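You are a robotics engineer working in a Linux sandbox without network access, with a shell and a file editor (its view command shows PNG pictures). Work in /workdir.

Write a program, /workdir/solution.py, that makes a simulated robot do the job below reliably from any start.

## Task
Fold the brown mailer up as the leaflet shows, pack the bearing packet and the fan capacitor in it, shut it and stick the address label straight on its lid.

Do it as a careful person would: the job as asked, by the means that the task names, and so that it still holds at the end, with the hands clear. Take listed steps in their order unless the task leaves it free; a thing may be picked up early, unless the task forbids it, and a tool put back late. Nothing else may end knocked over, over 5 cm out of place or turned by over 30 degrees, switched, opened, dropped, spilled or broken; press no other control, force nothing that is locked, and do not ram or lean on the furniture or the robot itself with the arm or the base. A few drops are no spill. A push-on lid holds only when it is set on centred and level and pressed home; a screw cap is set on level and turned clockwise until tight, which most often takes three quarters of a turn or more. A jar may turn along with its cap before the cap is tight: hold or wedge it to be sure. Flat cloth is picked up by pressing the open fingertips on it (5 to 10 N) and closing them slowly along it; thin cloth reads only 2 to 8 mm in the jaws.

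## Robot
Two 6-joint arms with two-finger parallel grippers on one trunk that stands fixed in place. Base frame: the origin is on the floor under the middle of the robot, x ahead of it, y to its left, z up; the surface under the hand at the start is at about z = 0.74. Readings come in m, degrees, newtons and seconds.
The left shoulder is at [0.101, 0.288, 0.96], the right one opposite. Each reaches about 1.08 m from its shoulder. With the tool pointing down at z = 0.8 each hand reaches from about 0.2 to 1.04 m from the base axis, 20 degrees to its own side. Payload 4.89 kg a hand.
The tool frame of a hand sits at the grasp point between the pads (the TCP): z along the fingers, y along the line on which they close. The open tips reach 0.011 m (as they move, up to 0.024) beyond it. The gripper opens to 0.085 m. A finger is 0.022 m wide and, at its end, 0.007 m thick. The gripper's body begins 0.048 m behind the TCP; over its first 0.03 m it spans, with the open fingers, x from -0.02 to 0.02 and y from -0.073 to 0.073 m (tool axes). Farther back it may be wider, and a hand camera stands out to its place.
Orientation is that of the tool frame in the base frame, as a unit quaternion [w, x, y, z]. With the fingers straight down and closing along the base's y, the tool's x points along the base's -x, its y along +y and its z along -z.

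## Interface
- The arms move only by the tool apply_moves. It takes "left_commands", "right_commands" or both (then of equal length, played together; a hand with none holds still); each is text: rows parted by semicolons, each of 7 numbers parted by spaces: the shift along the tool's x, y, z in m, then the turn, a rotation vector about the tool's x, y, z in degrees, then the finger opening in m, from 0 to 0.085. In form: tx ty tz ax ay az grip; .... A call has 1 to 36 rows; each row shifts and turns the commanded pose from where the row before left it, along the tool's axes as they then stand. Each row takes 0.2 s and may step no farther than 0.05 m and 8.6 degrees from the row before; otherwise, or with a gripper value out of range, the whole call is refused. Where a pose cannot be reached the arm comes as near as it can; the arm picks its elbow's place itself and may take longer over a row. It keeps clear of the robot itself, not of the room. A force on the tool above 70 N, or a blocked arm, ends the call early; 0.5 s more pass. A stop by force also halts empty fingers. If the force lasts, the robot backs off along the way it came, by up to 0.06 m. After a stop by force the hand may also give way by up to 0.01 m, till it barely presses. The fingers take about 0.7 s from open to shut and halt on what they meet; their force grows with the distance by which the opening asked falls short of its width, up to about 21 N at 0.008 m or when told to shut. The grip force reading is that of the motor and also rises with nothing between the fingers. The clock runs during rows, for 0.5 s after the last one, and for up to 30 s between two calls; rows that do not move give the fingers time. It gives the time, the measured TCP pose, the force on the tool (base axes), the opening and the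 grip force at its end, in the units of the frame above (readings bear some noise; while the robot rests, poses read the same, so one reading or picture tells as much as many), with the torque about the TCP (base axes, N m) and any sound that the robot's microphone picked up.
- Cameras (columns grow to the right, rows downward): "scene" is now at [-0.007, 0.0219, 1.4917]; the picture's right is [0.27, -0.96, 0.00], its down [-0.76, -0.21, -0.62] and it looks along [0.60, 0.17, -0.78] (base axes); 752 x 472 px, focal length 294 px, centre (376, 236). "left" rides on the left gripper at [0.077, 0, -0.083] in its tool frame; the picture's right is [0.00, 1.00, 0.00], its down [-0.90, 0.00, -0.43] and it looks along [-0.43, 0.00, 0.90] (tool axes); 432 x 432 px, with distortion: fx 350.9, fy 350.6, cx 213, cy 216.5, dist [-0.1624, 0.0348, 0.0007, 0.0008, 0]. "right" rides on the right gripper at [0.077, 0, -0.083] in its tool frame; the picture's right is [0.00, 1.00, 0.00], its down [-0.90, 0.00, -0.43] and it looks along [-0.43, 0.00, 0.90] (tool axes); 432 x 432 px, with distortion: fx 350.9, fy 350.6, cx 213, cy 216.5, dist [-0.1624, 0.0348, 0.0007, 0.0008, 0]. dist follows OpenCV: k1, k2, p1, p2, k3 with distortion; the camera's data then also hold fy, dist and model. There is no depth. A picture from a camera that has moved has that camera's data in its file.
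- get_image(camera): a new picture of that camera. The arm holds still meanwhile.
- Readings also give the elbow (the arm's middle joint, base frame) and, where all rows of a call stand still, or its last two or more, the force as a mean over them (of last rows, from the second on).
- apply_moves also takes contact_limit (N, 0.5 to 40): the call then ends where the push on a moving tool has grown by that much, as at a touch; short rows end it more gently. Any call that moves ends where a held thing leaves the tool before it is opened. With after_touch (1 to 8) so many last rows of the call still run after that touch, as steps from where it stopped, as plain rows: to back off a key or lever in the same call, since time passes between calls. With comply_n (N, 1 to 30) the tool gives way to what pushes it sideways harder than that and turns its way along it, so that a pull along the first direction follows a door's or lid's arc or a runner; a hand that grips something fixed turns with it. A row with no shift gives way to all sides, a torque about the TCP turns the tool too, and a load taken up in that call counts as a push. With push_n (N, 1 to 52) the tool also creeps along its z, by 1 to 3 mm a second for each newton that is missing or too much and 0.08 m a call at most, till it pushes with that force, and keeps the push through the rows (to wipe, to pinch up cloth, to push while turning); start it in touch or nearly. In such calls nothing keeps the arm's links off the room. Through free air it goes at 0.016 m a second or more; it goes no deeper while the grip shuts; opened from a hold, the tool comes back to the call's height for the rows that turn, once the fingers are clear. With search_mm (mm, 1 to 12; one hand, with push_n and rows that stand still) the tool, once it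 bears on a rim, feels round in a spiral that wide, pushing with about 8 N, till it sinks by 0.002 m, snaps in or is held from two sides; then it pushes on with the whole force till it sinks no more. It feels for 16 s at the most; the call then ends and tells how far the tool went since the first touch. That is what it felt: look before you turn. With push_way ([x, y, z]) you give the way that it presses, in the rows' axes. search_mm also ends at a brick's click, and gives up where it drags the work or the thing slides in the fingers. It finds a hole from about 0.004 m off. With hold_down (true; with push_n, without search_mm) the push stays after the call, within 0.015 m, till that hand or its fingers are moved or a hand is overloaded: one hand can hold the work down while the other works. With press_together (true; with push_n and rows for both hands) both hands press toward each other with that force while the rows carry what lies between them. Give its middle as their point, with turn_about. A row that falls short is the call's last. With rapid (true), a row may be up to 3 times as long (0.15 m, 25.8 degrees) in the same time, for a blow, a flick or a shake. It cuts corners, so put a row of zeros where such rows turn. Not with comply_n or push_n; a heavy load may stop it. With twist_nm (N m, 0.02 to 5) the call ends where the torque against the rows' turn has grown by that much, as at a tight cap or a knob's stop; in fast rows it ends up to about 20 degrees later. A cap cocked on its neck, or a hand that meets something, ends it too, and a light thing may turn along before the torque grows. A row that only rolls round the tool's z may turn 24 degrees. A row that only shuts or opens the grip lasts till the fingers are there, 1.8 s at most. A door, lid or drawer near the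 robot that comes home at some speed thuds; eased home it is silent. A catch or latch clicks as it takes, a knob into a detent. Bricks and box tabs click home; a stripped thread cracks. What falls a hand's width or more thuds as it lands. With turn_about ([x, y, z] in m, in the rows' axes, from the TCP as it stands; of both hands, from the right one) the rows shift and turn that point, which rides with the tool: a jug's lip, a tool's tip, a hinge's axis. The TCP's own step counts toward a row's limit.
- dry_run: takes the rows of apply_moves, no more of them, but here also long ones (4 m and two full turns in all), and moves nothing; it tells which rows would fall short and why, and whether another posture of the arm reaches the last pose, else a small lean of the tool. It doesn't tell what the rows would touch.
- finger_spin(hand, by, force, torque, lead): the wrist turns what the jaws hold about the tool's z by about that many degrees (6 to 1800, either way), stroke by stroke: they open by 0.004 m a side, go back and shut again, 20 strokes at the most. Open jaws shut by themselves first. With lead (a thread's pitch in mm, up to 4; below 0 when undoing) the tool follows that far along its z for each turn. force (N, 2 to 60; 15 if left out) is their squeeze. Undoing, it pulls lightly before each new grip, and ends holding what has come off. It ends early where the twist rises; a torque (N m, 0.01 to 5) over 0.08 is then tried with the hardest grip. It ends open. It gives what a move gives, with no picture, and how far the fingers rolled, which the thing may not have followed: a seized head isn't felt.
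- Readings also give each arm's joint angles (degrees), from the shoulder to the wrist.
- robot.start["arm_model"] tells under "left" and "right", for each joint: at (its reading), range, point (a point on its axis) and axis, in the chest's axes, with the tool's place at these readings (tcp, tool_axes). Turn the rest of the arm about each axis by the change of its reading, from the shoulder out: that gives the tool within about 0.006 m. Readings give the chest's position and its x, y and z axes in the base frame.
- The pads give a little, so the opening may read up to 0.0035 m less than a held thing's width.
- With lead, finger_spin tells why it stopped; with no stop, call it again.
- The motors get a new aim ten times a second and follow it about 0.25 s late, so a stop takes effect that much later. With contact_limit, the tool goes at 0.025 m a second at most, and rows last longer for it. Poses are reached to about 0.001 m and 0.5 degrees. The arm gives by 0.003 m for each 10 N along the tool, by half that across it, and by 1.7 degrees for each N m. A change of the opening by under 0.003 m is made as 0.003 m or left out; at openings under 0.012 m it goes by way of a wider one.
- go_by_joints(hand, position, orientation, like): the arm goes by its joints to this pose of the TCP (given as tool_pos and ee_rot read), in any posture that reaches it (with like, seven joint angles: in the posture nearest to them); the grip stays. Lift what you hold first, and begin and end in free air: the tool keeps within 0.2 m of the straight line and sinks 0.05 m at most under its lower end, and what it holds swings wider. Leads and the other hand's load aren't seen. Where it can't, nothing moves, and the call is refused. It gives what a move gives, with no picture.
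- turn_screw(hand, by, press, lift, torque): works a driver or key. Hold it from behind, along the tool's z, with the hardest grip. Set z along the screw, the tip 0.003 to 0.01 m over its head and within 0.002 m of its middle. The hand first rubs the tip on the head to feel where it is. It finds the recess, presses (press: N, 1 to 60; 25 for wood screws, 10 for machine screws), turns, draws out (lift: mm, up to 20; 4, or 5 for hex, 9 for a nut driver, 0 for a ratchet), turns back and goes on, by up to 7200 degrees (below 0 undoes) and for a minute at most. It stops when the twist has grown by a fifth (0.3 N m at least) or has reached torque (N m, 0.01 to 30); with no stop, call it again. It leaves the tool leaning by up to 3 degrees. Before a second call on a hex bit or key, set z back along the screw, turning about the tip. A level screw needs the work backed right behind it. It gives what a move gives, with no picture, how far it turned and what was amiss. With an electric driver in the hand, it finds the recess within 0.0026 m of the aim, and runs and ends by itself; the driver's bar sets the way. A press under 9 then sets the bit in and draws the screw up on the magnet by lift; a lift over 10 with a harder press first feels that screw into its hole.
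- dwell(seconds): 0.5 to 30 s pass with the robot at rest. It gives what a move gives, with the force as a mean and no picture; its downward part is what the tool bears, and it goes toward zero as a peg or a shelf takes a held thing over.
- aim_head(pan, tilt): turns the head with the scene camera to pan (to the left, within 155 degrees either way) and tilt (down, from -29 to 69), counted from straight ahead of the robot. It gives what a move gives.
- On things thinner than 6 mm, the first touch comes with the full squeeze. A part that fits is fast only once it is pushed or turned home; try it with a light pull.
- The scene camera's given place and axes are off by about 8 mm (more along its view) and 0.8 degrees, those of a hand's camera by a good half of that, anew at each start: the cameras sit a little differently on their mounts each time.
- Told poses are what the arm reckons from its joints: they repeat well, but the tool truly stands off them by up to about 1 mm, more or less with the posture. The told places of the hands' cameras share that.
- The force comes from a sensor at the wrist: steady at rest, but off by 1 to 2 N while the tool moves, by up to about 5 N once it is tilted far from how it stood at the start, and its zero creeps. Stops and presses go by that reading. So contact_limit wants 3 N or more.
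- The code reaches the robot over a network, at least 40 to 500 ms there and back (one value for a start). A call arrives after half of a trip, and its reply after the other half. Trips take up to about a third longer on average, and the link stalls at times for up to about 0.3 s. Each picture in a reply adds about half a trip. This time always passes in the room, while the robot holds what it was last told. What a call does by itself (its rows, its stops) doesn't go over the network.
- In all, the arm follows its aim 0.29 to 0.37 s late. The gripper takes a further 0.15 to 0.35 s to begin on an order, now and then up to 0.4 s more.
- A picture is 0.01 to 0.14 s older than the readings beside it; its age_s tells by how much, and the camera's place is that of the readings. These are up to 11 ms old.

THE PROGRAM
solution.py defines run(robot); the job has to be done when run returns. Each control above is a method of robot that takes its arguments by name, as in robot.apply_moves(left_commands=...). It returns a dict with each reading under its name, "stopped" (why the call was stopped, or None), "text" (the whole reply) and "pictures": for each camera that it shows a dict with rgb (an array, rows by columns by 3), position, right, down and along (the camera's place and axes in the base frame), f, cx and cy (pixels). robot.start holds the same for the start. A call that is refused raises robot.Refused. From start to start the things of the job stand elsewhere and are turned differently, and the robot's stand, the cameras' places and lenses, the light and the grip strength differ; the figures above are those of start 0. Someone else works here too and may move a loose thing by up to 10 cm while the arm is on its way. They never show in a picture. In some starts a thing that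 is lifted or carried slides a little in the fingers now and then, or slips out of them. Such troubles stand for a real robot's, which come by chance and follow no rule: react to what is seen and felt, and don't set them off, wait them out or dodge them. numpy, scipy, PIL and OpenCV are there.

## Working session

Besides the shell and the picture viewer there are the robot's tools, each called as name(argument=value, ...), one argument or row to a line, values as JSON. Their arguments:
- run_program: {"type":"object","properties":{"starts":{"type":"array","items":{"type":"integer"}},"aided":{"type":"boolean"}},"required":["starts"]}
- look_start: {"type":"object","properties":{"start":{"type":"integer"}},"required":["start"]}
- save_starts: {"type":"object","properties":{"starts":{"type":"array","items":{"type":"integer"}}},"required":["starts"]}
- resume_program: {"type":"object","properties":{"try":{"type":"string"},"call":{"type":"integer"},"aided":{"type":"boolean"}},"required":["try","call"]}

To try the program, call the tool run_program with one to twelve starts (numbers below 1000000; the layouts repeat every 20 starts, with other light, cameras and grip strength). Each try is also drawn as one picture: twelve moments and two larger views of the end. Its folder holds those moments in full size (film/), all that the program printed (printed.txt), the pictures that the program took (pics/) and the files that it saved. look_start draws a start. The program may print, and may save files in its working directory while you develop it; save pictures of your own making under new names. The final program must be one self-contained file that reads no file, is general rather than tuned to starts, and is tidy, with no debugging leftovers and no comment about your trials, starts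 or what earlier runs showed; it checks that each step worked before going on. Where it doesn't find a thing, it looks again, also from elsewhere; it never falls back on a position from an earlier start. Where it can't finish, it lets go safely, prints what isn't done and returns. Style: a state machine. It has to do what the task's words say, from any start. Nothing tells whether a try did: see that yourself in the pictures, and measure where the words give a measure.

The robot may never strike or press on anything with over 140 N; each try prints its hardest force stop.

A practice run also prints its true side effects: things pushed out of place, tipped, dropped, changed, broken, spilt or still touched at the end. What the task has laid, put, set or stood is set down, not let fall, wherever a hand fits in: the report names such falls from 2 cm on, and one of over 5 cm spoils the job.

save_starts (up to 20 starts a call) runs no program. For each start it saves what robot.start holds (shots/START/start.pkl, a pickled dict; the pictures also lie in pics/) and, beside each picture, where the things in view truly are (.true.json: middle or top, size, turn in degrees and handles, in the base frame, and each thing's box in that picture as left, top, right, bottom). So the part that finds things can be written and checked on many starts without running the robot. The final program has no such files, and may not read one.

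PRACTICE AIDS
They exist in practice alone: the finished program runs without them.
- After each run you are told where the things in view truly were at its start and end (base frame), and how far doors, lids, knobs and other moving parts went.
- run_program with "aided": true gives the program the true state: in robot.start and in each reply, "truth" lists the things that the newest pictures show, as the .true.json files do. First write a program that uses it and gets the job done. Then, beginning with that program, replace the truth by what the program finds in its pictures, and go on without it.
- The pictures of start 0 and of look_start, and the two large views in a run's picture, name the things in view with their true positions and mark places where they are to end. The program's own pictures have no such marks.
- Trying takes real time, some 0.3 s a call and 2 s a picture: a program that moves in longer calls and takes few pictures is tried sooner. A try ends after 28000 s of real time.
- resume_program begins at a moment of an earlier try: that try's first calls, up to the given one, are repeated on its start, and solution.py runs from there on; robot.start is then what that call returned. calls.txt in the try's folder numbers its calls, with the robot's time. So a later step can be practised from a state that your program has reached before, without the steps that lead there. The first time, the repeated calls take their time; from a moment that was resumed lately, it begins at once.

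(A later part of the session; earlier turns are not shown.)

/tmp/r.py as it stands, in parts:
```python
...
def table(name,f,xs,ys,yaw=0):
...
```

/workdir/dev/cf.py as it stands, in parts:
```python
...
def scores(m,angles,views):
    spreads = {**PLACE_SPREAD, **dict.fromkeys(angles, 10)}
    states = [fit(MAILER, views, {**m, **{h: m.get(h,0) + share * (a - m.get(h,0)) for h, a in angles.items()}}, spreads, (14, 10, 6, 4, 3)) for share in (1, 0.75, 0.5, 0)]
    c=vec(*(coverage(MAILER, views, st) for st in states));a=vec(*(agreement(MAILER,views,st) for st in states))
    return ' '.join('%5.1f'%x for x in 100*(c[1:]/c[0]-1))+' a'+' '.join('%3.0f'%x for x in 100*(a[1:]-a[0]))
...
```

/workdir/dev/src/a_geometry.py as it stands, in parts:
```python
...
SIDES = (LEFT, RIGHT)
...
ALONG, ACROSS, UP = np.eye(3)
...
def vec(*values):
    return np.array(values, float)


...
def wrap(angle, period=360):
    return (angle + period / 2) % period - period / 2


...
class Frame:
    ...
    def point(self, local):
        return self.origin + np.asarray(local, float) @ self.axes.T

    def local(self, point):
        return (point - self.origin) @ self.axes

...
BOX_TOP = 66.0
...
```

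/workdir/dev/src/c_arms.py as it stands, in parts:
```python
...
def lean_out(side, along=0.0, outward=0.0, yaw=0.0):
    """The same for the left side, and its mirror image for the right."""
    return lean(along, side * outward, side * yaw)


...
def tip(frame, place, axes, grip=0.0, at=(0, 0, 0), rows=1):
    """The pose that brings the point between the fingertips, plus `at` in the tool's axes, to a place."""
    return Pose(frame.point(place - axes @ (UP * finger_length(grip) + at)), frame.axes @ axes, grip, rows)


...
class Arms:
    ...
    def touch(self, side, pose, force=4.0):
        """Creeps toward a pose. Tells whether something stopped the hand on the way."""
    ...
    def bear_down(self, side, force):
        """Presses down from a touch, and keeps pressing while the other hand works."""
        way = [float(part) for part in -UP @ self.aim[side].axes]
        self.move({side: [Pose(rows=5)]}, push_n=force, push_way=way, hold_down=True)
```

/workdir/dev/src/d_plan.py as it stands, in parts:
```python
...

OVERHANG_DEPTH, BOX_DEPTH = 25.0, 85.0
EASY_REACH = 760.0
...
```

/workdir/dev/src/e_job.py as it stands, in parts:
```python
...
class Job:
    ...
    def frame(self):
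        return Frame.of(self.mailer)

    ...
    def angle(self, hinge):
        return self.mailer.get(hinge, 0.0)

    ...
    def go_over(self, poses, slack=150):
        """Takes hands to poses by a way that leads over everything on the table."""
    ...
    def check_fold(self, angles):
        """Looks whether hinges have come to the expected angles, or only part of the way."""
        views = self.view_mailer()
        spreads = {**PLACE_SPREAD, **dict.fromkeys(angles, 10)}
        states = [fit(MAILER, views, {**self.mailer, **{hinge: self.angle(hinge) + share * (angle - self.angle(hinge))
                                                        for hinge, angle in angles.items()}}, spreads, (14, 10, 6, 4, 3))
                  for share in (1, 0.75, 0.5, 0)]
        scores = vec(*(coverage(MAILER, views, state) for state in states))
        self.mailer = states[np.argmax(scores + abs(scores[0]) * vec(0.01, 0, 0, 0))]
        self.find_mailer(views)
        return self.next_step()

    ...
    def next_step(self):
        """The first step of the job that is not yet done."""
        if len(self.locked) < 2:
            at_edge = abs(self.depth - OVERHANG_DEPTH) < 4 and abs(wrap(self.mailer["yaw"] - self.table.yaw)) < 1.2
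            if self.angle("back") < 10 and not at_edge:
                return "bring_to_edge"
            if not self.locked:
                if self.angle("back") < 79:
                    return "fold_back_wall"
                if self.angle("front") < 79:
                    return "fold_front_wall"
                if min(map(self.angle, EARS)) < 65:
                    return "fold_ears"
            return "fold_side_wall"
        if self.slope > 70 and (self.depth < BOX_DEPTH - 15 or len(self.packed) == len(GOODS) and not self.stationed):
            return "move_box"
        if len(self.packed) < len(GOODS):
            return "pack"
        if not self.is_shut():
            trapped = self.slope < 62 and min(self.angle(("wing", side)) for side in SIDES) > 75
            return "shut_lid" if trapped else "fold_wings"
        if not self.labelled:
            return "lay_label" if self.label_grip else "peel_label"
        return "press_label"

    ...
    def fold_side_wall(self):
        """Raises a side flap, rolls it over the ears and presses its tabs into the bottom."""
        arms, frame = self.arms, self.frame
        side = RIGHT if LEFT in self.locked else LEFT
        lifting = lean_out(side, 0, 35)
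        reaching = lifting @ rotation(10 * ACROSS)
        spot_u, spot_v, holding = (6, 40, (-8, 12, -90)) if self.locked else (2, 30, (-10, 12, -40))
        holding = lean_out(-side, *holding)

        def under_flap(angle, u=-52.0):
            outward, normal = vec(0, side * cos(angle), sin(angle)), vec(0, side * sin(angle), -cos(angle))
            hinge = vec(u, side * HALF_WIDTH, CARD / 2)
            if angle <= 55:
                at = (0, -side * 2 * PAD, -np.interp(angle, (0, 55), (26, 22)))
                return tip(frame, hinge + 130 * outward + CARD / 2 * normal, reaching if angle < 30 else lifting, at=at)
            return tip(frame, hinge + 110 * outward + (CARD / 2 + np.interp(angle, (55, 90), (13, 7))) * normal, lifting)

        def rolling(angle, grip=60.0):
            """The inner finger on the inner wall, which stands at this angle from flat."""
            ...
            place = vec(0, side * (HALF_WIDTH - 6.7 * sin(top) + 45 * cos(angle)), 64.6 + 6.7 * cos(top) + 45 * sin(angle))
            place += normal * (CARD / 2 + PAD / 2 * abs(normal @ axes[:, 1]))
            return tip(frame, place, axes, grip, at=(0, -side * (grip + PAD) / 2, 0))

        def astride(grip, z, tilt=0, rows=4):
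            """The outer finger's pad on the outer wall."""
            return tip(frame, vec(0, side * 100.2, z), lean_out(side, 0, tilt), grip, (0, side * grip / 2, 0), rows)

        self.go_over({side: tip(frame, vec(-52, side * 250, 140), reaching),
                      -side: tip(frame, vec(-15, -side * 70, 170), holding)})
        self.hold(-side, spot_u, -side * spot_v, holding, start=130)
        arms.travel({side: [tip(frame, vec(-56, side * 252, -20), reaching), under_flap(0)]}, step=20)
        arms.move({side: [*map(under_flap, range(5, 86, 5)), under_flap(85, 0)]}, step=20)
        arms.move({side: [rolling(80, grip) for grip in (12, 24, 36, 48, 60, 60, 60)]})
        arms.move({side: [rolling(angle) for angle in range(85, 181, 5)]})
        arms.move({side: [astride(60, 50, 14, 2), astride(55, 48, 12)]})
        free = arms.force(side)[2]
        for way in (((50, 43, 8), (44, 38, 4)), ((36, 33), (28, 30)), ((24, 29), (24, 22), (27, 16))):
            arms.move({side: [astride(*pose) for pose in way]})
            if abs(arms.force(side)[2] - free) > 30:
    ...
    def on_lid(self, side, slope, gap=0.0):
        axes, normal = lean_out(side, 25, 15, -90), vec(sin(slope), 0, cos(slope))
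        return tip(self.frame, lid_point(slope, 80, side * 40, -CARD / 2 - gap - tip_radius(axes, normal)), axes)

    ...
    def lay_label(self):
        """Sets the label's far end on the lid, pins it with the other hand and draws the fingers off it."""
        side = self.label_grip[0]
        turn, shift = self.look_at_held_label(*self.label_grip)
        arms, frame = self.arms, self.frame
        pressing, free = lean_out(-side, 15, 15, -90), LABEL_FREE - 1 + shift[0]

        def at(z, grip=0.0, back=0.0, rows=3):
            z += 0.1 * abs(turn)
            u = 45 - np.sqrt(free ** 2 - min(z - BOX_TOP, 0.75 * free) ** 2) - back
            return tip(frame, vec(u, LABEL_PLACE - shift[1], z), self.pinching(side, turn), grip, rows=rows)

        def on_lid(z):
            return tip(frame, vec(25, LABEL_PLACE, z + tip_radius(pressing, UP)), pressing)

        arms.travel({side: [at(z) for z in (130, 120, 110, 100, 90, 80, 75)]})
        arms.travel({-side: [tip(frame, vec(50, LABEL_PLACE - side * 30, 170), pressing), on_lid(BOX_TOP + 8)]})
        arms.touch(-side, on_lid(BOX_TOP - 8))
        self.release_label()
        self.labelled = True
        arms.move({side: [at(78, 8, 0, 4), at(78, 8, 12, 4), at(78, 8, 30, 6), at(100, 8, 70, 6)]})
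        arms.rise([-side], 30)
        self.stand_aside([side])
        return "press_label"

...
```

```bash
cd /workdir; python3 - <<'E'
p='dev/src/e_job.py';s=open(p).read()
s=s.replace('''        self.mailer = states[np.argmax(scores + abs(scores[0]) * vec(0.01, 0, 0, 0))]''','''        scores[0] += 0.2 * np.ptp(scores)
        self.mailer = states[scores.argmax()]''')
s=s.replace('''            at_edge = abs(self.depth - OVERHANG_DEPTH) < 4 and abs(wrap(self.mailer["yaw"] - self.table.yaw)) < 1.2''','''            at_edge = -5 < self.depth - OVERHANG_DEPTH < 3 and abs(wrap(self.mailer["yaw"] - self.table.yaw)) < 1.2''')
s=s.replace('''            trapped = self.slope < 62 and min(self.angle(("wing", side)) for side in SIDES) > 75
            return "shut_lid" if trapped else "fold_wings"''','''            return "shut_lid" if self.slope < 62 else "fold_wings"''')
s=s.replace('''        holding = lean_out(-side, *holding)

        def under_flap(angle, u=-52.0):''','''        holding = lean_out(-side, *holding)
        clear = -np.clip(self.table.local(frame.point(side * 230 * ACROSS))[0] + 28, 52, 58)

        def under_flap(angle, u=clear):''')
s=s.replace('''        self.go_over({side: tip(frame, vec(-52, side * 250, 140), reaching),''','''        self.go_over({side: tip(frame, vec(clear, side * 250, 140), reaching),''')
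s=s.replace('''tip(frame, vec(-56, side * 252, -20), reaching), under_flap(0)]''','''tip(frame, vec(clear - 4, side * 252, -20), reaching), under_flap(0)]''')
s=s.replace('''        arms.touch(-side, on_lid(BOX_TOP - 8))
''','''        arms.touch(-side, on_lid(BOX_TOP - 8))
        arms.bear_down(-side, 7)
''')
open(p,'w').write(s)
p='dev/src/d_plan.py';s=open(p).read()
s=s.replace("OVERHANG_DEPTH, BOX_DEPTH = 25.0, 85.0","OVERHANG_DEPTH, BOX_DEPTH = 21.0, 85.0")
open(p,'w').write(s)
E
dev/mk runs/070_start16/state_0342_lay_label.pk
```

```text
(no output)
```

resume_program(
  try="070_start16",
  call=342,
  aided=true,
)

```text
start 16: the program ran to its end; ended at 819 s after 56 calls; force stops 0; side effects: none; picture: runs/071_start16/film.png
truly, at the start (base frame, m): brown mailer middle [0.718, -0.102, 0.741], turned -97.0 degrees; bearing packet middle [0.605, 0.19, 0.749], turned -152.0 degrees; brown mailer inside top [0.722, -0.102, 0.743], turned -97.0 degrees; fan capacitor middle [0.733, 0.326, 0.749], turned 32.0 degrees; address label middle [0.766, -0.416, 0.81], turned -67.0 degrees; brown mailer right front ear middle [0.613, -0.213, 0.741], turned to -0.0 degrees (shut 90.0, open 0.0); brown mailer right wall top middle [0.699, -0.265, 0.741], turned to 0.0 degrees (shut 90.0, open 0.0); brown mailer right outer wall middle [0.703, -0.231, 0.741], turned to 0.0 degrees (shut 90.0, open 0.0); brown mailer right inner wall middle [0.695, -0.299, 0.741], turned to 0.0 degrees (shut 90.0, open 0.0); brown mailer front wall middle [0.626, -0.091, 0.741], turned to 0.0 degrees (shut 90.0, open 0.0); brown mailer left front ear middle [0.641, 0.031, 0.741], turned to -0.0 degrees (shut 90.0, open 0.0); brown mailer left inner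 wall middle [0.741, 0.096, 0.741], turned to 0.0 degrees (shut 90.0, open 0.0); brown mailer left wall top middle [0.737, 0.062, 0.741], turned to 0.0 degrees (shut 90.0, open 0.0); brown mailer left outer wall middle [0.733, 0.028, 0.741], turned to 0.0 degrees (shut 90.0, open 0.0); brown mailer right back ear middle [0.795, -0.234, 0.741], turned to 0.0 degrees (shut 90.0, open 0.0); label feeder middle [0.816, -0.395, 0.792], turned -67.0 degrees
truly, at the end (base frame, m): address label middle [0.637, 0.066, 0.804], turned -89.0 degrees; brown mailer left wall top middle [0.641, 0.184, 0.805], turned to 82.0 degrees (shut 90.0, open 0.0)
truly, parts that move: brown mailer right front ear turns from 90 (shut) to 0 (open) degrees: -0 at the start, -32.9 to 144.2 on the way, 89.5 at the end; brown mailer right wall top turns from 90 (shut) to 0 (open) degrees: 0 at the start, 0 to 98.8 on the way, 82.3 at the end; brown mailer right outer wall turns from 90 (shut) to 0 (open) degrees: 0 at the start, -0.2 to 90 on the way, 89.6 at the end; brown mailer right inner wall turns from 90 (shut) to 0 (open) degrees: 0 at the start, -0.1 to 99.8 on the way, 97 at the end; brown mailer front wall turns from 90 (shut) to 0 (open) degrees: 0 at the start, -1.6 to 148.1 on the way, 89.3 at the end; brown mailer left front ear turns from 90 (shut) to 0 (open) degrees: -0 at the start, -32.9 to 143.7 on the way, 89.5 at the end; brown mailer left inner wall turns from 90 (shut) to 0 (open) degrees: 0 at the start, 0 to 100.5 on the way, 97.3 at the end; brown mailer left wall top turns from 90 (shut) to 0 (open) degrees: 0 at the start, 0 to 95 on the way, 82 at the end
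```

```bash
cd /workdir; sed -n '/^STATE lay_label/,/SEEN stuck/p' runs/071_start16/log.txt | grep -v " pic " | cut -c1-170; grep "SEEN stuck" runs/071_start16/log.txt; grep "mailer@" runs/070_start16/log.txt | tail -2 | sed 's/.*|//'; ls runs/070_start19/state*wings* runs/070_start18/state*
```

```text
STATE lay_label call 342
#343 [714] look_at_held_label:1589 l:14.9,-15.5,274.1 F=0,0,1 w=85.0 r:-13.4,-20.2,129.7 F=-1,-0,1 | eRF=90 Rt=82 Ro=90 Ri=97 F=89 eLF=90 Li=97 Lt=82 Lo=90 eRB=90 eLB=90 
   SEEN agree=0.87 depth=86.9 y=88 yaw=0.7 err -2.1,-1.0,-0.3 eLF=84/90 eLB=85/90 wL=86/89
   SEEN held label (np.float64(1.0628774391950828), array([6.56676657, 1.00031471, 0.        ]))
#345 [719] lay_label:1621 r:-31.4,-22.0,74.9 F=-1,-1,1 | label@639,67,74,-89,2
#346 [721] lay_label:1622 l:25.0,-21.8,79.2 F=-0,1,1
#347 [724] lay_label:1623 l:24.8,-21.4,68.7 F=0,1,2 STOP stopped in row 14 (left hand): the force on the tool changed by as muc | label@639,66,73,-89,6
#348 [726] lay_label:1624 l:24.9,-21.4,68.3 F=-1,1,6
#349 [731] lay_label:1627 l:25.1,-21.4,68.2 F=-1,1,7 r:-94.2,-21.8,100.5 F=-0,-1,1 w=8.1 | label@637,66,65,-89,2
#350 [732] lay_label:1628 l:24.8,-21.5,95.7 F=-0,1,0
#351 [737] stand_aside:891 r:-166.6,-606.0,288.6 F=-1,-1,0 w=85.0
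STATE press_label call 351
#352 [741] view_mailer:901 l:14.7,169.5,314.0 F=0,1,1 w=85.0 r:15.0,-169.4,312.1 F=-1,-1,2 w=85.0
   SEEN agree=0.87 depth=87.7 y=87 yaw=0.9 err -1.3,-1.9,-0.1 eLF=84/90 eLB=85/90 wL=86/89
   SEEN stuck label -3.6,-21.9,0.1 true -5.4,-22.9,0.0
   SEEN stuck label -3.6,-21.9,0.1 true -5.4,-22.9,0.0
   SEEN stuck label -3.5,-20.8,0.5 true -5.4,-22.9,0.0
 wR=96 wL=93 mailer@640,89,2,-89,0 packet@670,110,13,-87,0 capacitor@624,67,13,91,0
 lid=48 tuck=107 mailer@642,89,1,-89,0 packet@672,110,12,-87,0 capacitor@624,66,12,91,0
runs/070_start18/state_0000_survey.pk
runs/070_start18/state_0017_bring_to_edge.pk
runs/070_start18/state_0037_bring_to_edge.pk
runs/070_start18/state_0062_inspect.pk
runs/070_start18/state_0066_fold_back_wall.pk
runs/070_start18/state_0091_fold_front_wall.pk
runs/070_start18/state_0107_fold_ears.pk
runs/070_start18/state_0128_fold_ears.pk
runs/070_start18/state_0149_fold_side_wall.pk
runs/070_start18/state_0173_fold_side_wall.pk
runs/070_start18/state_0181_inspect.pk
runs/070_start18/state_0185_fold_side_wall.pk
runs/070_start18/state_0193_inspect.pk
runs/070_start18/state_0197_fold_side_wall.pk
runs/070_start18/state_0205_inspect.pk
runs/070_start18/state_0209_fold_side_wall.pk
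runs/070_start18/state_0217_inspect.pk
runs/070_start18/state_0221_fold_side_wall.pk
runs/070_start18/state_0229_inspect.pk
runs/070_start19/state_0274_fold_wings.pk
runs/070_start19/state_0286_fold_wings.pk
runs/070_start19/state_0296_fold_wings.pk
runs/070_start19/state_0306_fold_wings.pk
runs/070_start19/state_0316_fold_wings.pk
runs/070_start19/state_0326_fold_wings.pk
```

```bash
cd /workdir; cat > dev/x.py <<'E'
def experiment(j):
    print(j.fold_side_wall(), j.locked)
E
dev/mk runs/070_start18/state_0173_fold_side_wall.pk dev/x.py
```

```text
(no output)
```

resume_program(
  try="070_start18",
  call=173,
  aided=true,
)

```text
start 18: the program ran to its end; ended at 480 s after 22 calls; force stops 0; side effects: none; picture: runs/072_start18/film.png
truly, at the start (base frame, m): brown mailer middle [0.614, 0.072, 0.741], turned -123.0 degrees; bearing packet middle [0.538, 0.375, 0.749], turned 17.0 degrees; brown mailer inside top [0.617, 0.069, 0.743], turned -123.0 degrees; fan capacitor middle [0.644, 0.333, 0.749], turned -66.0 degrees; address label middle [0.789, -0.25, 0.81], turned -100.0 degrees; brown mailer right wall top middle [0.524, -0.067, 0.741], turned to 0.0 degrees (shut 90.0, open 0.0); brown mailer right outer wall middle [0.543, -0.038, 0.741], turned to 0.0 degrees (shut 90.0, open 0.0); brown mailer right inner wall middle [0.505, -0.096, 0.741], turned to 0.0 degrees (shut 90.0, open 0.0); brown mailer right back ear middle [0.624, -0.081, 0.741], turned to 0.0 degrees (shut 90.0, open 0.0); brown mailer right front ear middle [0.47, 0.019, 0.741], turned to -0.0 degrees (shut 90.0, open 0.0); brown mailer right lid wing middle [0.709, -0.122, 0.741], turned to 0.0 degrees (shut 90.0, open 0.0); brown mailer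 back wall middle [0.692, 0.021, 0.741], turned to -0.0 degrees (shut 90.0, open 0.0); brown mailer front wall middle [0.536, 0.122, 0.741], turned to 0.0 degrees (shut 90.0, open 0.0); brown mailer lid middle [0.768, -0.029, 0.741], turned to -0.0 degrees (shut 90.0, open 0.0); brown mailer left front ear middle [0.603, 0.224, 0.741], turned to -0.0 degrees (shut 90.0, open 0.0); brown mailer tuck flap middle [0.842, -0.076, 0.741], turned to -0.0 degrees (shut 90.0, open 0.0)
truly, at the end (base frame, m): brown mailer middle [0.479, 0.018, 0.741], turned -90.0 degrees; bearing packet middle [0.538, 0.375, 0.749], turned 17.0 degrees; brown mailer inside top [0.483, 0.018, 0.743], turned -90.0 degrees; fan capacitor middle [0.644, 0.333, 0.749], turned -66.0 degrees; address label middle [0.789, -0.25, 0.81], turned -100.0 degrees; brown mailer tuck flap middle [0.541, 0.018, 0.952], turned to -0.0 degrees (shut 90.0, open 0.0); brown mailer left lid wing middle [0.538, 0.128, 0.865], turned to 7.5 degrees (shut 90.0, open 0.0); brown mailer right lid wing middle [0.542, -0.093, 0.865], turned to 0.0 degrees (shut 90.0, open 0.0); brown mailer lid middle [0.542, 0.018, 0.864], turned to 0.9 degrees (shut 90.0, open 0.0); brown mailer right wall top middle [0.48, -0.078, 0.805], turned to 81.4 degrees (shut 90.0, open 0.0); brown mailer left wall top middle [0.479, 0.113, 0.805], turned to 81.3 degrees (shut 90.0, open 0.0); brown mailer right outer wall middle [0.48, -0.081, 0.773], turned to 89.6 degrees (shut 90.0, open 0.0); brown mailer left outer wall middle [0.479, 0.116, 0.773], turned to 89.6 degrees (shut 90.0, open 0.0); brown mailer right inner wall middle [0.48, -0.074, 0.775], turned to 97.8 degrees (shut 90.0, open 0.0); brown mailer left inner wall middle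 [0.479, 0.109, 0.775], turned to 97.9 degrees (shut 90.0, open 0.0); brown mailer right back ear middle [0.514, -0.077, 0.772], turned to 89.5 degrees (shut 90.0, open 0.0)
truly, parts that move: brown mailer right wall top turns from 90 (shut) to 0 (open) degrees: 0 at the start, 0 to 99.7 on the way, 81.4 at the end; brown mailer right outer wall turns from 90 (shut) to 0 (open) degrees: 0 at the start, -0.2 to 90.4 on the way, 89.6 at the end; brown mailer right inner wall turns from 90 (shut) to 0 (open) degrees: 0 at the start, 0 to 99.8 on the way, 97.8 at the end; brown mailer right back ear turns from 90 (shut) to 0 (open) degrees: 0 at the start, -28.7 to 145.5 on the way, 89.5 at the end; brown mailer right front ear turns from 90 (shut) to 0 (open) degrees: -0 at the start, -38.3 to 142.7 on the way, 89.5 at the end; brown mailer right lid wing turns from 90 (shut) to 0 (open) degrees: 0 at the start, 0 to 0 on the way, 0 at the end; brown mailer back wall turns from 90 (shut) to 0 (open) degrees: -0 at the start, -0.5 to 148.3 on the way, 89.2 at the end; brown mailer front wall turns from 90 (shut) to 0 (open) degrees: 0 at the start, -1.6 to 149.4 on the way, 89.3 at the end
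move_box {1, -1}
```

```bash
cd /workdir; dev/mk
```

```text
(no output)
```

run_program(
  starts=[26,29,22,39,38,28],
  aided=true,
)

```text
start 26: the program ran to its end; ended at 422 s after 195 calls; force stops 2, the hardest at 70 N; side effects: none; picture: runs/073_start26/film.png
truly, at the start (base frame, m): brown mailer middle [0.563, 0.084, 0.741], turned -29.0 degrees; bearing packet middle [0.451, 0.319, 0.749], turned -131.0 degrees; brown mailer inside top [0.565, 0.088, 0.743], turned -29.0 degrees; fan capacitor middle [0.552, 0.485, 0.749], turned 167.0 degrees; address label middle [0.51, -0.286, 0.81], turned -82.0 degrees; brown mailer right front ear middle [0.626, -0.055, 0.741], turned to -0.0 degrees (shut 90.0, open 0.0); label feeder middle [0.565, -0.278, 0.792], turned -82.0 degrees; brown mailer right inner wall middle [0.737, -0.013, 0.741], turned to 0.0 degrees (shut 90.0, open 0.0); brown mailer right wall top middle [0.707, 0.004, 0.741], turned to 0.0 degrees (shut 90.0, open 0.0); brown mailer right outer wall middle [0.677, 0.021, 0.741], turned to 0.0 degrees (shut 90.0, open 0.0); brown mailer front wall middle [0.518, 0.003, 0.741], turned to 0.0 degrees (shut 90.0, open 0.0); brown mailer right back ear middle [0.715, 0.105, 0.741], turned to 0.0 degrees (shut 90.0, open 0.0); brown mailer left lid wing middle [0.557, 0.3, 0.741], turned to 0.0 degrees (shut 90.0, open 0.0); brown mailer tuck flap middle [0.695, 0.322, 0.741], turned to -0.0 degrees (shut 90.0, open 0.0); brown mailer back wall middle [0.608, 0.166, 0.741], turned to -0.0 degrees (shut 90.0, open 0.0); brown mailer left front ear middle [0.412, 0.063, 0.741], turned to -0.0 degrees (shut 90.0, open 0.0)
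truly, at the end (base frame, m): brown mailer middle [0.365, 0.131, 0.741], turned -89.0 degrees; bearing packet middle [0.442, 0.55, 0.749], turned -90.0 degrees; brown mailer inside top [0.369, 0.131, 0.743], turned -89.0 degrees; fan capacitor middle [0.552, 0.485, 0.749], turned 167.0 degrees; address label middle [0.51, -0.286, 0.81], turned -82.0 degrees; brown mailer left lid wing middle [0.426, 0.242, 0.865], turned to 7.6 degrees (shut 90.0, open 0.0); label feeder middle [0.565, -0.278, 0.792], turned -82.0 degrees; brown mailer left inner wall middle [0.362, 0.33, 0.742], turned to -0.0 degrees (shut 90.0, open 0.0); brown mailer left back ear middle [0.432, 0.253, 0.771], turned to -12.7 degrees (shut 90.0, open 0.0); brown mailer left wall top middle [0.363, 0.295, 0.742], turned to 0.0 degrees (shut 90.0, open 0.0); brown mailer tuck flap middle [0.433, 0.132, 0.952], turned to -0.0 degrees (shut 90.0, open 0.0); brown mailer left outer wall middle [0.363, 0.261, 0.742], turned to 0.0 degrees (shut 90.0, open 0.0); brown mailer left front ear middle [0.294, 0.251, 0.771], turned to -13.6 degrees (shut 90.0, open 0.0); brown mailer lid middle [0.431, 0.132, 0.864], turned to 1.4 degrees (shut 90.0, open 0.0)
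truly, parts that move: brown mailer right front ear turns from 90 (shut) to 0 (open) degrees: -0 at the start, -28.7 to 0.2 on the way, -13.6 at the end; brown mailer right inner wall turns from 90 (shut) to 0 (open) degrees: 0 at the start, 0 to 0 on the way, -0 at the end; brown mailer right wall top turns from 90 (shut) to 0 (open) degrees: 0 at the start, 0 to 1.9 on the way, 1.2 at the end; brown mailer right outer wall turns from 90 (shut) to 0 (open) degrees: 0 at the start, -0.2 to 0.2 on the way, 0 at the end; brown mailer front wall turns from 90 (shut) to 0 (open) degrees: 0 at the start, -0.5 to 147.2 on the way, 87.3 at the end; brown mailer right back ear turns from 90 (shut) to 0 (open) degrees: 0 at the start, -28.1 to 0.1 on the way, -12.7 at the end; brown mailer left lid wing turns from 90 (shut) to 0 (open) degrees: 0 at the start, 0 to 18.5 on the way, 7.6 at the end; brown mailer tuck flap turns from 90 (shut) to 0 (open) degrees: -0 at the start, -0 to -0 on the way, -0 at the end
fold_ears: the left hand did not reach its place
fold_ears: the left hand did not reach its place
fold_ears: the left hand did not reach its place
fold_ears: the left hand did not reach its place
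fold_ears: the left hand did not reach its place
Gave up at 'fold_ears'. Not done: folding, packing the bearing packet, packing the fan capacitor, shutting, labelling.

start 29: the program ran to its end; ended at 863 s after 414 calls; force stops 0; side effects: none; picture: runs/073_start29/film.png
truly, at the start (base frame, m): brown mailer middle [0.722, -0.056, 0.741], turned -56.0 degrees; bearing packet middle [0.668, 0.228, 0.749], turned 20.0 degrees; brown mailer inside top [0.725, -0.054, 0.743], turned -56.0 degrees; fan capacitor middle [0.869, 0.236, 0.749], turned -149.0 degrees; address label middle [0.712, -0.475, 0.81], turned -80.0 degrees; brown mailer left inner wall middle [0.61, 0.108, 0.741], turned to 0.0 degrees (shut 90.0, open 0.0); brown mailer left back ear middle [0.729, 0.096, 0.741], turned to 0.0 degrees (shut 90.0, open 0.0); brown mailer left wall top middle [0.63, 0.08, 0.741], turned to 0.0 degrees (shut 90.0, open 0.0); brown mailer left lid wing middle [0.814, 0.139, 0.741], turned to 0.0 degrees (shut 90.0, open 0.0); brown mailer left outer wall middle [0.649, 0.051, 0.741], turned to 0.0 degrees (shut 90.0, open 0.0); brown mailer front wall middle [0.645, -0.108, 0.741], turned to 0.0 degrees (shut 90.0, open 0.0); brown mailer right front ear middle [0.715, -0.209, 0.741], turned to -0.0 degrees (shut 90.0, open 0.0); brown mailer left front ear middle [0.577, -0.007, 0.741], turned to -0.0 degrees (shut 90.0, open 0.0); brown mailer back wall middle [0.799, -0.004, 0.741], turned to -0.0 degrees (shut 90.0, open 0.0); brown mailer lid middle [0.875, 0.047, 0.741], turned to -0.0 degrees (shut 90.0, open 0.0); brown mailer right outer wall middle [0.795, -0.164, 0.741], turned to 0.0 degrees (shut 90.0, open 0.0)
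truly, at the end (base frame, m): address label middle [0.641, 0.06, 0.804], turned -90.0 degrees; label feeder middle [0.766, -0.465, 0.792], turned -80.0 degrees; brown mailer left wall top middle [0.644, 0.177, 0.805], turned to 82.2 degrees (shut 90.0, open 0.0)
truly, parts that move: brown mailer left inner wall turns from 90 (shut) to 0 (open) degrees: 0 at the start, 0 to 104.5 on the way, 97.1 at the end; brown mailer left back ear turns from 90 (shut) to 0 (open) degrees: 0 at the start, -28 to 144.3 on the way, 89.6 at the end; brown mailer left wall top turns from 90 (shut) to 0 (open) degrees: 0 at the start, 0 to 95.5 on the way, 82.2 at the end; brown mailer left lid wing turns from 90 (shut) to 0 (open) degrees: 0 at the start, 0 to 93.4 on the way, 89 at the end; brown mailer left outer wall turns from 90 (shut) to 0 (open) degrees: 0 at the start, 0 to 90.4 on the way, 89.6 at the end; brown mailer front wall turns from 90 (shut) to 0 (open) degrees: 0 at the start, -1.7 to 149.1 on the way, 89.3 at the end; brown mailer right front ear turns from 90 (shut) to 0 (open) degrees: -0 at the start, -37.1 to 141.1 on the way, 89.5 at the end; brown mailer left front ear turns from 90 (shut) to 0 (open) degrees: -0 at the start, -37.1 to 143.1 on the way, 89.5 at the end
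pack: stopped in row 7 (left hand): the force on the tool changed by as much as was asked; the commanded pose now lies on the row's line, as far along as the tool got

start 22: the program ran to its end; ended at 786 s after 312 calls; force stops 1, the hardest at 70 N; side effects: spares box on the floor; picture: runs/073_start22/film.png
truly, at the start (base frame, m): brown mailer middle [0.589, 0.108, 0.741], turned 167.0 degrees; bearing packet middle [0.444, 0.358, 0.749], turned 59.0 degrees; brown mailer inside top [0.588, 0.104, 0.743], turned 167.0 degrees; fan capacitor middle [0.431, 0.257, 0.749], turned -53.0 degrees; address label middle [0.721, -0.198, 0.81], turned -126.0 degrees; brown mailer tuck flap middle [0.529, -0.158, 0.741], turned to -0.0 degrees (shut 90.0, open 0.0); brown mailer lid middle [0.548, -0.072, 0.741], turned to -0.0 degrees (shut 90.0, open 0.0); brown mailer left lid wing middle [0.656, -0.098, 0.741], turned to 0.0 degrees (shut 90.0, open 0.0); brown mailer right lid wing middle [0.44, -0.049, 0.741], turned to 0.0 degrees (shut 90.0, open 0.0); brown mailer back wall middle [0.568, 0.017, 0.741], turned to -0.0 degrees (shut 90.0, open 0.0); brown mailer left back ear middle [0.688, -0.009, 0.741], turned to 0.0 degrees (shut 90.0, open 0.0); label feeder middle [0.765, -0.23, 0.792], turned -126.0 degrees; brown mailer right back ear middle [0.449, 0.045, 0.741], turned to 0.0 degrees (shut 90.0, open 0.0); brown mailer left outer wall middle [0.716, 0.079, 0.741], turned to 0.0 degrees (shut 90.0, open 0.0); brown mailer right outer wall middle [0.462, 0.136, 0.741], turned to 0.0 degrees (shut 90.0, open 0.0); brown mailer left wall top middle [0.75, 0.071, 0.741], turned to 0.0 degrees (shut 90.0, open 0.0)
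truly, at the end (base frame, m): brown mailer middle [0.357, -0.011, 0.062], turned -82.0 degrees; bearing packet middle [0.444, 0.358, 0.749], turned 59.0 degrees; brown mailer inside top [0.359, -0.011, 0.058], turned -82.0 degrees; fan capacitor middle [0.583, 0.391, 0.749], turned -90.0 degrees; address label middle [0.721, -0.198, 0.81], turned -126.0 degrees
truly, parts that move: brown mailer tuck flap turns from 90 (shut) to 0 (open) degrees: -0 at the start, -0 to -0 on the way, -0 at the end; brown mailer lid turns from 90 (shut) to 0 (open) degrees: -0 at the start, -0.4 to 6.4 on the way, 1.3 at the end; brown mailer left lid wing turns from 90 (shut) to 0 (open) degrees: 0 at the start, 0 to 18.3 on the way, 7.7 at the end; brown mailer right lid wing turns from 90 (shut) to 0 (open) degrees: 0 at the start, 0 to 0.1 on the way, 0 at the end; brown mailer back wall turns from 90 (shut) to 0 (open) degrees: -0 at the start, -0.5 to 148.8 on the way, 80 at the end; brown mailer left back ear turns from 90 (shut) to 0 (open) degrees: 0 at the start, -30.7 to 144.7 on the way, 80.2 at the end; brown mailer right back ear turns from 90 (shut) to 0 (open) degrees: 0 at the start, -30.7 to 146.1 on the way, 68.2 at the end; brown mailer left outer wall turns from 90 (shut) to 0 (open) degrees: 0 at the start, -0.3 to 23.4 on the way, 3.6 at the end
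fold_side_wall: stopped in row 12 (right hand): the force on the tool passed its limit at 70 N (the readings are from after the stop); the commanded pose is now the measured one
fold_back_wall: the right hand did not reach its place
fold_back_wall: the mailer is not to be seen as expected
inspect: the mailer is not to be seen as expected
inspect: the mailer is not to be seen as expected
inspect: the mailer is not to be seen as expected
inspect: the mailer is not to be seen as expected
inspect: the mailer is not to be seen as expected
Gave up at 'inspect'. Not done: folding, packing the bearing packet, packing the fan capacitor, shutting, labelling.

start 39: the program ran to its end; ended at 937 s after 374 calls; force stops 0; side effects: none; picture: runs/073_start39/film.png
truly, at the start (base frame, m): brown mailer middle [0.581, 0.209, 0.741], turned -78.0 degrees; bearing packet middle [0.721, 0.434, 0.749], turned 15.0 degrees; brown mailer inside top [0.585, 0.21, 0.743], turned -78.0 degrees; fan capacitor middle [0.624, 0.497, 0.749], turned 103.0 degrees; address label middle [0.598, -0.189, 0.81], turned -113.0 degrees; brown mailer right inner wall middle [0.622, 0.014, 0.741], turned to 0.0 degrees (shut 90.0, open 0.0); brown mailer right wall top middle [0.615, 0.048, 0.741], turned to 0.0 degrees (shut 90.0, open 0.0); brown mailer right front ear middle [0.517, 0.07, 0.741], turned to -0.0 degrees (shut 90.0, open 0.0); brown mailer right outer wall middle [0.608, 0.082, 0.741], turned to 0.0 degrees (shut 90.0, open 0.0); brown mailer right back ear middle [0.696, 0.108, 0.741], turned to 0.0 degrees (shut 90.0, open 0.0); label feeder middle [0.648, -0.211, 0.792], turned -113.0 degrees; brown mailer front wall middle [0.49, 0.19, 0.741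], turned to 0.0 degrees (shut 90.0, open 0.0); brown mailer back wall middle [0.672, 0.228, 0.741], turned to -0.0 degrees (shut 90.0, open 0.0); brown mailer left inner wall middle [0.54, 0.404, 0.741], turned to 0.0 degrees (shut 90.0, open 0.0); brown mailer right lid wing middle [0.785, 0.139, 0.741], turned to 0.0 degrees (shut 90.0, open 0.0); brown mailer left wall top middle [0.547, 0.37, 0.741], turned to 0.0 degrees (shut 90.0, open 0.0)
truly, at the end (base frame, m): address label middle [0.553, 0.065, 0.804], turned -90.0 degrees; brown mailer left wall top middle [0.553, 0.184, 0.805], turned to 82.1 degrees (shut 90.0, open 0.0); brown mailer left outer wall middle [0.553, 0.187, 0.773], turned to 89.6 degrees (shut 90.0, open 0.0); brown mailer left inner wall middle [0.553, 0.18, 0.774], turned to 97.2 degrees (shut 90.0, open 0.0); brown mailer left lid wing middle [0.553, 0.176, 0.779], turned to 89.0 degrees (shut 90.0, open 0.0); label feeder middle [0.648, -0.211, 0.792], turned -113.0 degrees
truly, parts that move: brown mailer right inner wall turns from 90 (shut) to 0 (open) degrees: 0 at the start, 0 to 99.3 on the way, 97.2 at the end; brown mailer right wall top turns from 90 (shut) to 0 (open) degrees: 0 at the start, 0 to 98.4 on the way, 82.1 at the end; brown mailer right front ear turns from 90 (shut) to 0 (open) degrees: -0 at the start, -32.3 to 141.6 on the way, 89.5 at the end; brown mailer right outer wall turns from 90 (shut) to 0 (open) degrees: 0 at the start, -0.2 to 89.7 on the way, 89.6 at the end; brown mailer right back ear turns from 90 (shut) to 0 (open) degrees: 0 at the start, -31 to 145.1 on the way, 89.6 at the end; brown mailer front wall turns from 90 (shut) to 0 (open) degrees: 0 at the start, -1.3 to 148 on the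 way, 89.4 at the end; brown mailer back wall turns from 90 (shut) to 0 (open) degrees: -0 at the start, -0.6 to 148.9 on the way, 90.9 at the end; brown mailer left inner wall turns from 90 (shut) to 0 (open) degrees: 0 at the start, 0 to 100.9 on the way, 97.2 at the end

start 38: the program ran to its end; ended at 799 s after 378 calls; force stops 0; side effects: none; picture: runs/073_start38/film.png
truly, at the start (base frame, m): brown mailer middle [0.614, 0.072, 0.741], turned -123.0 degrees; bearing packet middle [0.538, 0.375, 0.749], turned 17.0 degrees; brown mailer inside top [0.617, 0.07, 0.743], turned -123.0 degrees; fan capacitor middle [0.644, 0.333, 0.749], turned -66.0 degrees; address label middle [0.789, -0.25, 0.81], turned -100.0 degrees; brown mailer left front ear middle [0.603, 0.224, 0.741], turned to -0.0 degrees (shut 90.0, open 0.0); brown mailer right inner wall middle [0.505, -0.095, 0.741], turned to 0.0 degrees (shut 90.0, open 0.0); brown mailer right wall top middle [0.524, -0.067, 0.741], turned to 0.0 degrees (shut 90.0, open 0.0); brown mailer left inner wall middle [0.722, 0.239, 0.741], turned to 0.0 degrees (shut 90.0, open 0.0); brown mailer left wall top middle [0.703, 0.21, 0.741], turned to 0.0 degrees (shut 90.0, open 0.0); brown mailer right back ear middle [0.624, -0.081, 0.741], turned to 0.0 degrees (shut 90.0, open 0.0); brown mailer left outer wall middle [0.684, 0.181, 0.741], turned to 0.0 degrees (shut 90.0, open 0.0); brown mailer right outer wall middle [0.543, -0.037, 0.741], turned to 0.0 degrees (shut 90.0, open 0.0); brown mailer front wall middle [0.536, 0.122, 0.741], turned to 0.0 degrees (shut 90.0, open 0.0); brown mailer right lid wing middle [0.709, -0.122, 0.741], turned to 0.0 degrees (shut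 90.0, open 0.0); brown mailer right front ear middle [0.47, 0.019, 0.741], turned to -0.0 degrees (shut 90.0, open 0.0)
truly, at the end (base frame, m): address label middle [0.55, 0.065, 0.804], turned -90.0 degrees; brown mailer left wall top middle [0.554, 0.186, 0.805], turned to 82.0 degrees (shut 90.0, open 0.0); brown mailer left outer wall middle [0.554, 0.19, 0.773], turned to 89.6 degrees (shut 90.0, open 0.0); brown mailer left inner wall middle [0.554, 0.183, 0.774], turned to 97.3 degrees (shut 90.0, open 0.0); brown mailer left lid wing middle [0.554, 0.179, 0.779], turned to 89.0 degrees (shut 90.0, open 0.0)
truly, parts that move: brown mailer left front ear turns from 90 (shut) to 0 (open) degrees: -0 at the start, -38.9 to 144 on the way, 89.5 at the end; brown mailer right inner wall turns from 90 (shut) to 0 (open) degrees: 0 at the start, 0 to 99.4 on the way, 96.3 at the end; brown mailer right wall top turns from 90 (shut) to 0 (open) degrees: 0 at the start, 0 to 99.5 on the way, 83 at the end; brown mailer left inner wall turns from 90 (shut) to 0 (open) degrees: 0 at the start, 0 to 101.2 on the way, 97.3 at the end; brown mailer left wall top turns from 90 (shut) to 0 (open) degrees: 0 at the start, 0 to 97.4 on the way, 82 at the end; brown mailer right back ear turns from 90 (shut) to 0 (open) degrees: 0 at the start, -30.5 to 143.9 on the way, 89.6 at the end; brown mailer left outer wall turns from 90 (shut) to 0 (open) degrees: 0 at the start, 0 to 90.4 on the way, 89.6 at the end; brown mailer right outer wall turns from 90 (shut) to 0 (open) degrees: 0 at the start, -0.2 to 90.4 on the way, 89.6 at the end

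start 28: the program ran to its end; ended at 849 s after 392 calls; force stops 0; side effects: none; picture: runs/073_start28/film.png
truly, at the start (base frame, m): brown mailer middle [0.635, 0.062, 0.741], turned -103.0 degrees; bearing packet middle [0.93, 0.15, 0.749], turned -27.0 degrees; brown mailer inside top [0.638, 0.062, 0.743], turned -103.0 degrees; fan capacitor middle [0.868, 0.31, 0.749], turned -43.0 degrees; address label middle [0.825, -0.233, 0.81], turned -87.0 degrees; brown mailer right inner wall middle [0.59, -0.132, 0.741], turned to 0.0 degrees (shut 90.0, open 0.0); brown mailer right wall top middle [0.598, -0.098, 0.741], turned to 0.0 degrees (shut 90.0, open 0.0); brown mailer left inner wall middle [0.679, 0.257, 0.741], turned to 0.0 degrees (shut 90.0, open 0.0); brown mailer right outer wall middle [0.606, -0.064, 0.741], turned to 0.0 degrees (shut 90.0, open 0.0); brown mailer right front ear middle [0.518, -0.036, 0.741], turned to -0.0 degrees (shut 90.0, open 0.0); brown mailer left wall top middle [0.671, 0.223, 0.741], turned to 0.0 degrees (shut 90.0, open 0.0); brown mailer left outer wall middle [0.664, 0.189, 0.741], turned to 0.0 degrees (shut 90.0, open 0.0); brown mailer right back ear middle [0.697, -0.077, 0.741], turned to 0.0 degrees (shut 90.0, open 0.0); brown mailer left front ear middle [0.572, 0.202, 0.741], turned to -0.0 degrees (shut 90.0, open 0.0); brown mailer left back ear middle [0.751, 0.161, 0.741], turned to 0.0 degrees (shut 90.0, open 0.0); brown mailer front wall middle [0.544, 0.083, 0.741], turned to 0.0 degrees (shut 90.0, open 0.0)
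truly, at the end (base frame, m): address label middle [0.593, 0.055, 0.804], turned -90.0 degrees; brown mailer left wall top middle [0.594, 0.174, 0.805], turned to 82.9 degrees (shut 90.0, open 0.0); brown mailer left outer wall middle [0.594, 0.178, 0.773], turned to 89.6 degrees (shut 90.0, open 0.0)
truly, parts that move: brown mailer right inner wall turns from 90 (shut) to 0 (open) degrees: 0 at the start, 0 to 99.1 on the way, 96.6 at the end; brown mailer right wall top turns from 90 (shut) to 0 (open) degrees: 0 at the start, 0 to 99.2 on the way, 82.7 at the end; brown mailer left inner wall turns from 90 (shut) to 0 (open) degrees: 0 at the start, -0.1 to 98.6 on the way, 96.4 at the end; brown mailer right outer wall turns from 90 (shut) to 0 (open) degrees: 0 at the start, -0.2 to 90.1 on the way, 89.6 at the end; brown mailer right front ear turns from 90 (shut) to 0 (open) degrees: -0 at the start, -36.2 to 141.8 on the way, 89.5 at the end; brown mailer left wall top turns from 90 (shut) to 0 (open) degrees: 0 at the start, 0 to 97.5 on the way, 82.9 at the end; brown mailer left outer wall turns from 90 (shut) to 0 (open) degrees: 0 at the start, 0 to 90.4 on the way, 89.6 at the end; brown mailer right back ear turns from 90 (shut) to 0 (open) degrees: 0 at the start, -32.5 to 144.1 on the way, 89.6 at the end
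```

```bash
cd /workdir; sed -n '/^STATE fold_ears/,$p' runs/073_start26/log.txt | grep -v " pic " | head -9 | cut -c1-330; grep SHORT runs/073_start26/log.txt | head -4| cut -c1-50; grep "SEEN agree" runs/073_start26/log.txt | tail -10 | head -6 | cut -c1-80; echo; grep -E "STATE|SEEN agree|TROUBLE" runs/073_start22/log.txt | sed -n '/fold_back_wall/,$p' | head -22 | cut -c1-130; grep -B1 -A3 "STOP.*passed" runs/073_start22/log.txt | cut -c1-220
```

```text
STATE fold_ears call 131
#132 [277] fold_ears:1203 l:-39.8,210.7,169.8 F=-1,2,1 r:-15.8,-40.6,168.7 F=-0,0,0
#133 [279] hold:1123 r:9.6,-14.8,18.3 F=0,-0,0
#134 [281] hold:1124 r:7.5,-15.0,5.6 F=-0,-0,1
#135 [283] hold:1125 r:7.6,-14.9,4.4 F=-4,-6,30
#136 [284] sweep_ear:1229 l:-70.9,171.5,141.7 F=-1,2,1 r:7.6,-14.8,4.4 F=-4,-6,30 SHORT left hand out of reach, approached as far as the arm can: row 2 (row 2: the arm would meet the robot's body; short by 0.022 m and 0.0 degrees)
TROUBLE fold_ears the left hand did not reach its place
#137 [290] loosen:850 l:-71.2,171.4,141.7 F=-1,1,1 w=14.0 r:8.1,-14.4,2.3 F=-2,-5,26 w=15.5
#138 [292] loosen:851 l:-71.2,171.5,170.9 F=-1,1,0 w=14.0 r:7.6,-14.5,21.7 F=0,-0,-0 w=14.0
#136 [284] sweep_ear:1229 l:-70.9,171.5,141.7 F=-1
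#148 [314] sweep_ear:1229 l:-71.5,172.4,141.5 F=0,
#160 [340] sweep_ear:1229 l:-70.9,171.6,141.3 F=-0
#173 [366] sweep_ear:1229 l:-71.4,171.4,141.1 F=0,
   SEEN agree=0.99 depth=122.6 y=130 yaw=1.6 err -1.3,-0.3,-0.4 
   SEEN agree=0.70 depth=122.8 y=130 yaw=1.4 err -1.1,-0.1,-0.6 
   SEEN agree=0.84 depth=17.1 y=130 yaw=-0.2 err -1.8,-0.0,-0.2 
   SEEN agree=0.74 depth=11.0 y=129 yaw=0.7 err -0.9,-0.2,-0.3 
   SEEN agree=0.60 depth=12.5 y=129 yaw=1.0 err -0.4,-1.0,-0.0 F=90/87 eRB=-10/-
   SEEN agree=0.59 depth=12.6 y=129 yaw=1.0 err -0.3,-0.7,-0.0 F=90/87 eRB=-9/-1

STATE fold_back_wall call 109
   SEEN agree=0.73 depth=14.5 y=18 yaw=0.3 err 0.2,-0.2,0.3 
STATE fold_front_wall call 134
   SEEN agree=0.67 depth=16.7 y=18 yaw=0.8 err 1.4,-0.4,-0.2 eRB=-11/-14
STATE fold_ears call 150
   SEEN agree=0.68 depth=17.1 y=18 yaw=0.8 err 0.8,0.1,-0.2 F=88/85
STATE fold_ears call 171
   SEEN agree=0.76 depth=17.3 y=18 yaw=0.7 err 1.0,-0.2,-0.3 lid=-2/1
STATE fold_side_wall call 192
   SEEN agree=0.60 depth=16.7 y=18 yaw=1.3 err 0.4,-0.4,0.3 lid=-3/0 Lo=35/2 Lt=44/154 Li=49/24 eLF=83/111 eLB=85/110 eRB=85/80
STATE fold_side_wall call 216
TROUBLE fold_side_wall stopped in row 12 (right hand): the force on the tool passed its limit at 70 N (the readings are from after
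STATE inspect call 231
   SEEN agree=0.55 depth=7.3 y=11 yaw=-7.4 err 1.0,-0.8,0.6 F=86/83 B=72/68 lid=-5/-0 tuck=4/-0 Lo=38/3 Lt=46/154 Li=49/24 eLF=83/
STATE fold_back_wall call 235
TROUBLE fold_back_wall the right hand did not reach its place
STATE inspect call 241
   SEEN agree=0.61 depth=27.5 y=10 yaw=-7.4 err 0.2,-0.3,0.6 lid=-4/-0 tuck=3/-0 Lo=37/4 Lt=48/154 Li=49/24 eLF=83/113 eLB=86/83 e
STATE fold_back_wall call 245
   SEEN agree=0.02 depth=31.1 y=13 yaw=-4.1 err 27.8,23.9,-12.1 B=88/80 lid=-4/1 tuck=3/-0 Lo=37/4 Lt=48/154 Li=49/24 eLF=83/113 e
TROUBLE fold_back_wall the mailer is not to be seen as expected
STATE inspect call 273
#227 [568] fold_side_wall:1277 l:-60.1,157.0,-17.0 F=-11,-23,37 w=32.0 r:-3.5,-28.8,16.4 F=-22,-1,32 | B=68 eRB=66 mailer@366,19,12,-89,34
#228 [571] fold_side_wall:1277 l:-64.5,163.9,-32.7 F=-4,3,-1 w=27.2 STOP stopped in row 12 (right hand): the force on the tool passed its limit | F=84 Li=24
TROUBLE fold_side_wall stopped in row 12 (right hand): the force on the tool passed its limit at 70 N (the readings are from after the stop); the commanded pose is now the measured one
#229 [574] loosen:850 l:-64.3,163.6,-30.8 F=-2,0,0 w=40.8 r:-4.9,-29.2,18.4 F=-0,-0,0 w=14.1 | eRB=68 mailer@366,15,10,-91,29
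#230 [576] loosen:851 l:-62.4,163.1,0.1 F=-1,1,-0 w=40.8 r:-5.0,-29.0,48.2 F=-0,-0,-1 w=14.1 | Lo=2 mailer@360,12,2,-98,1
```

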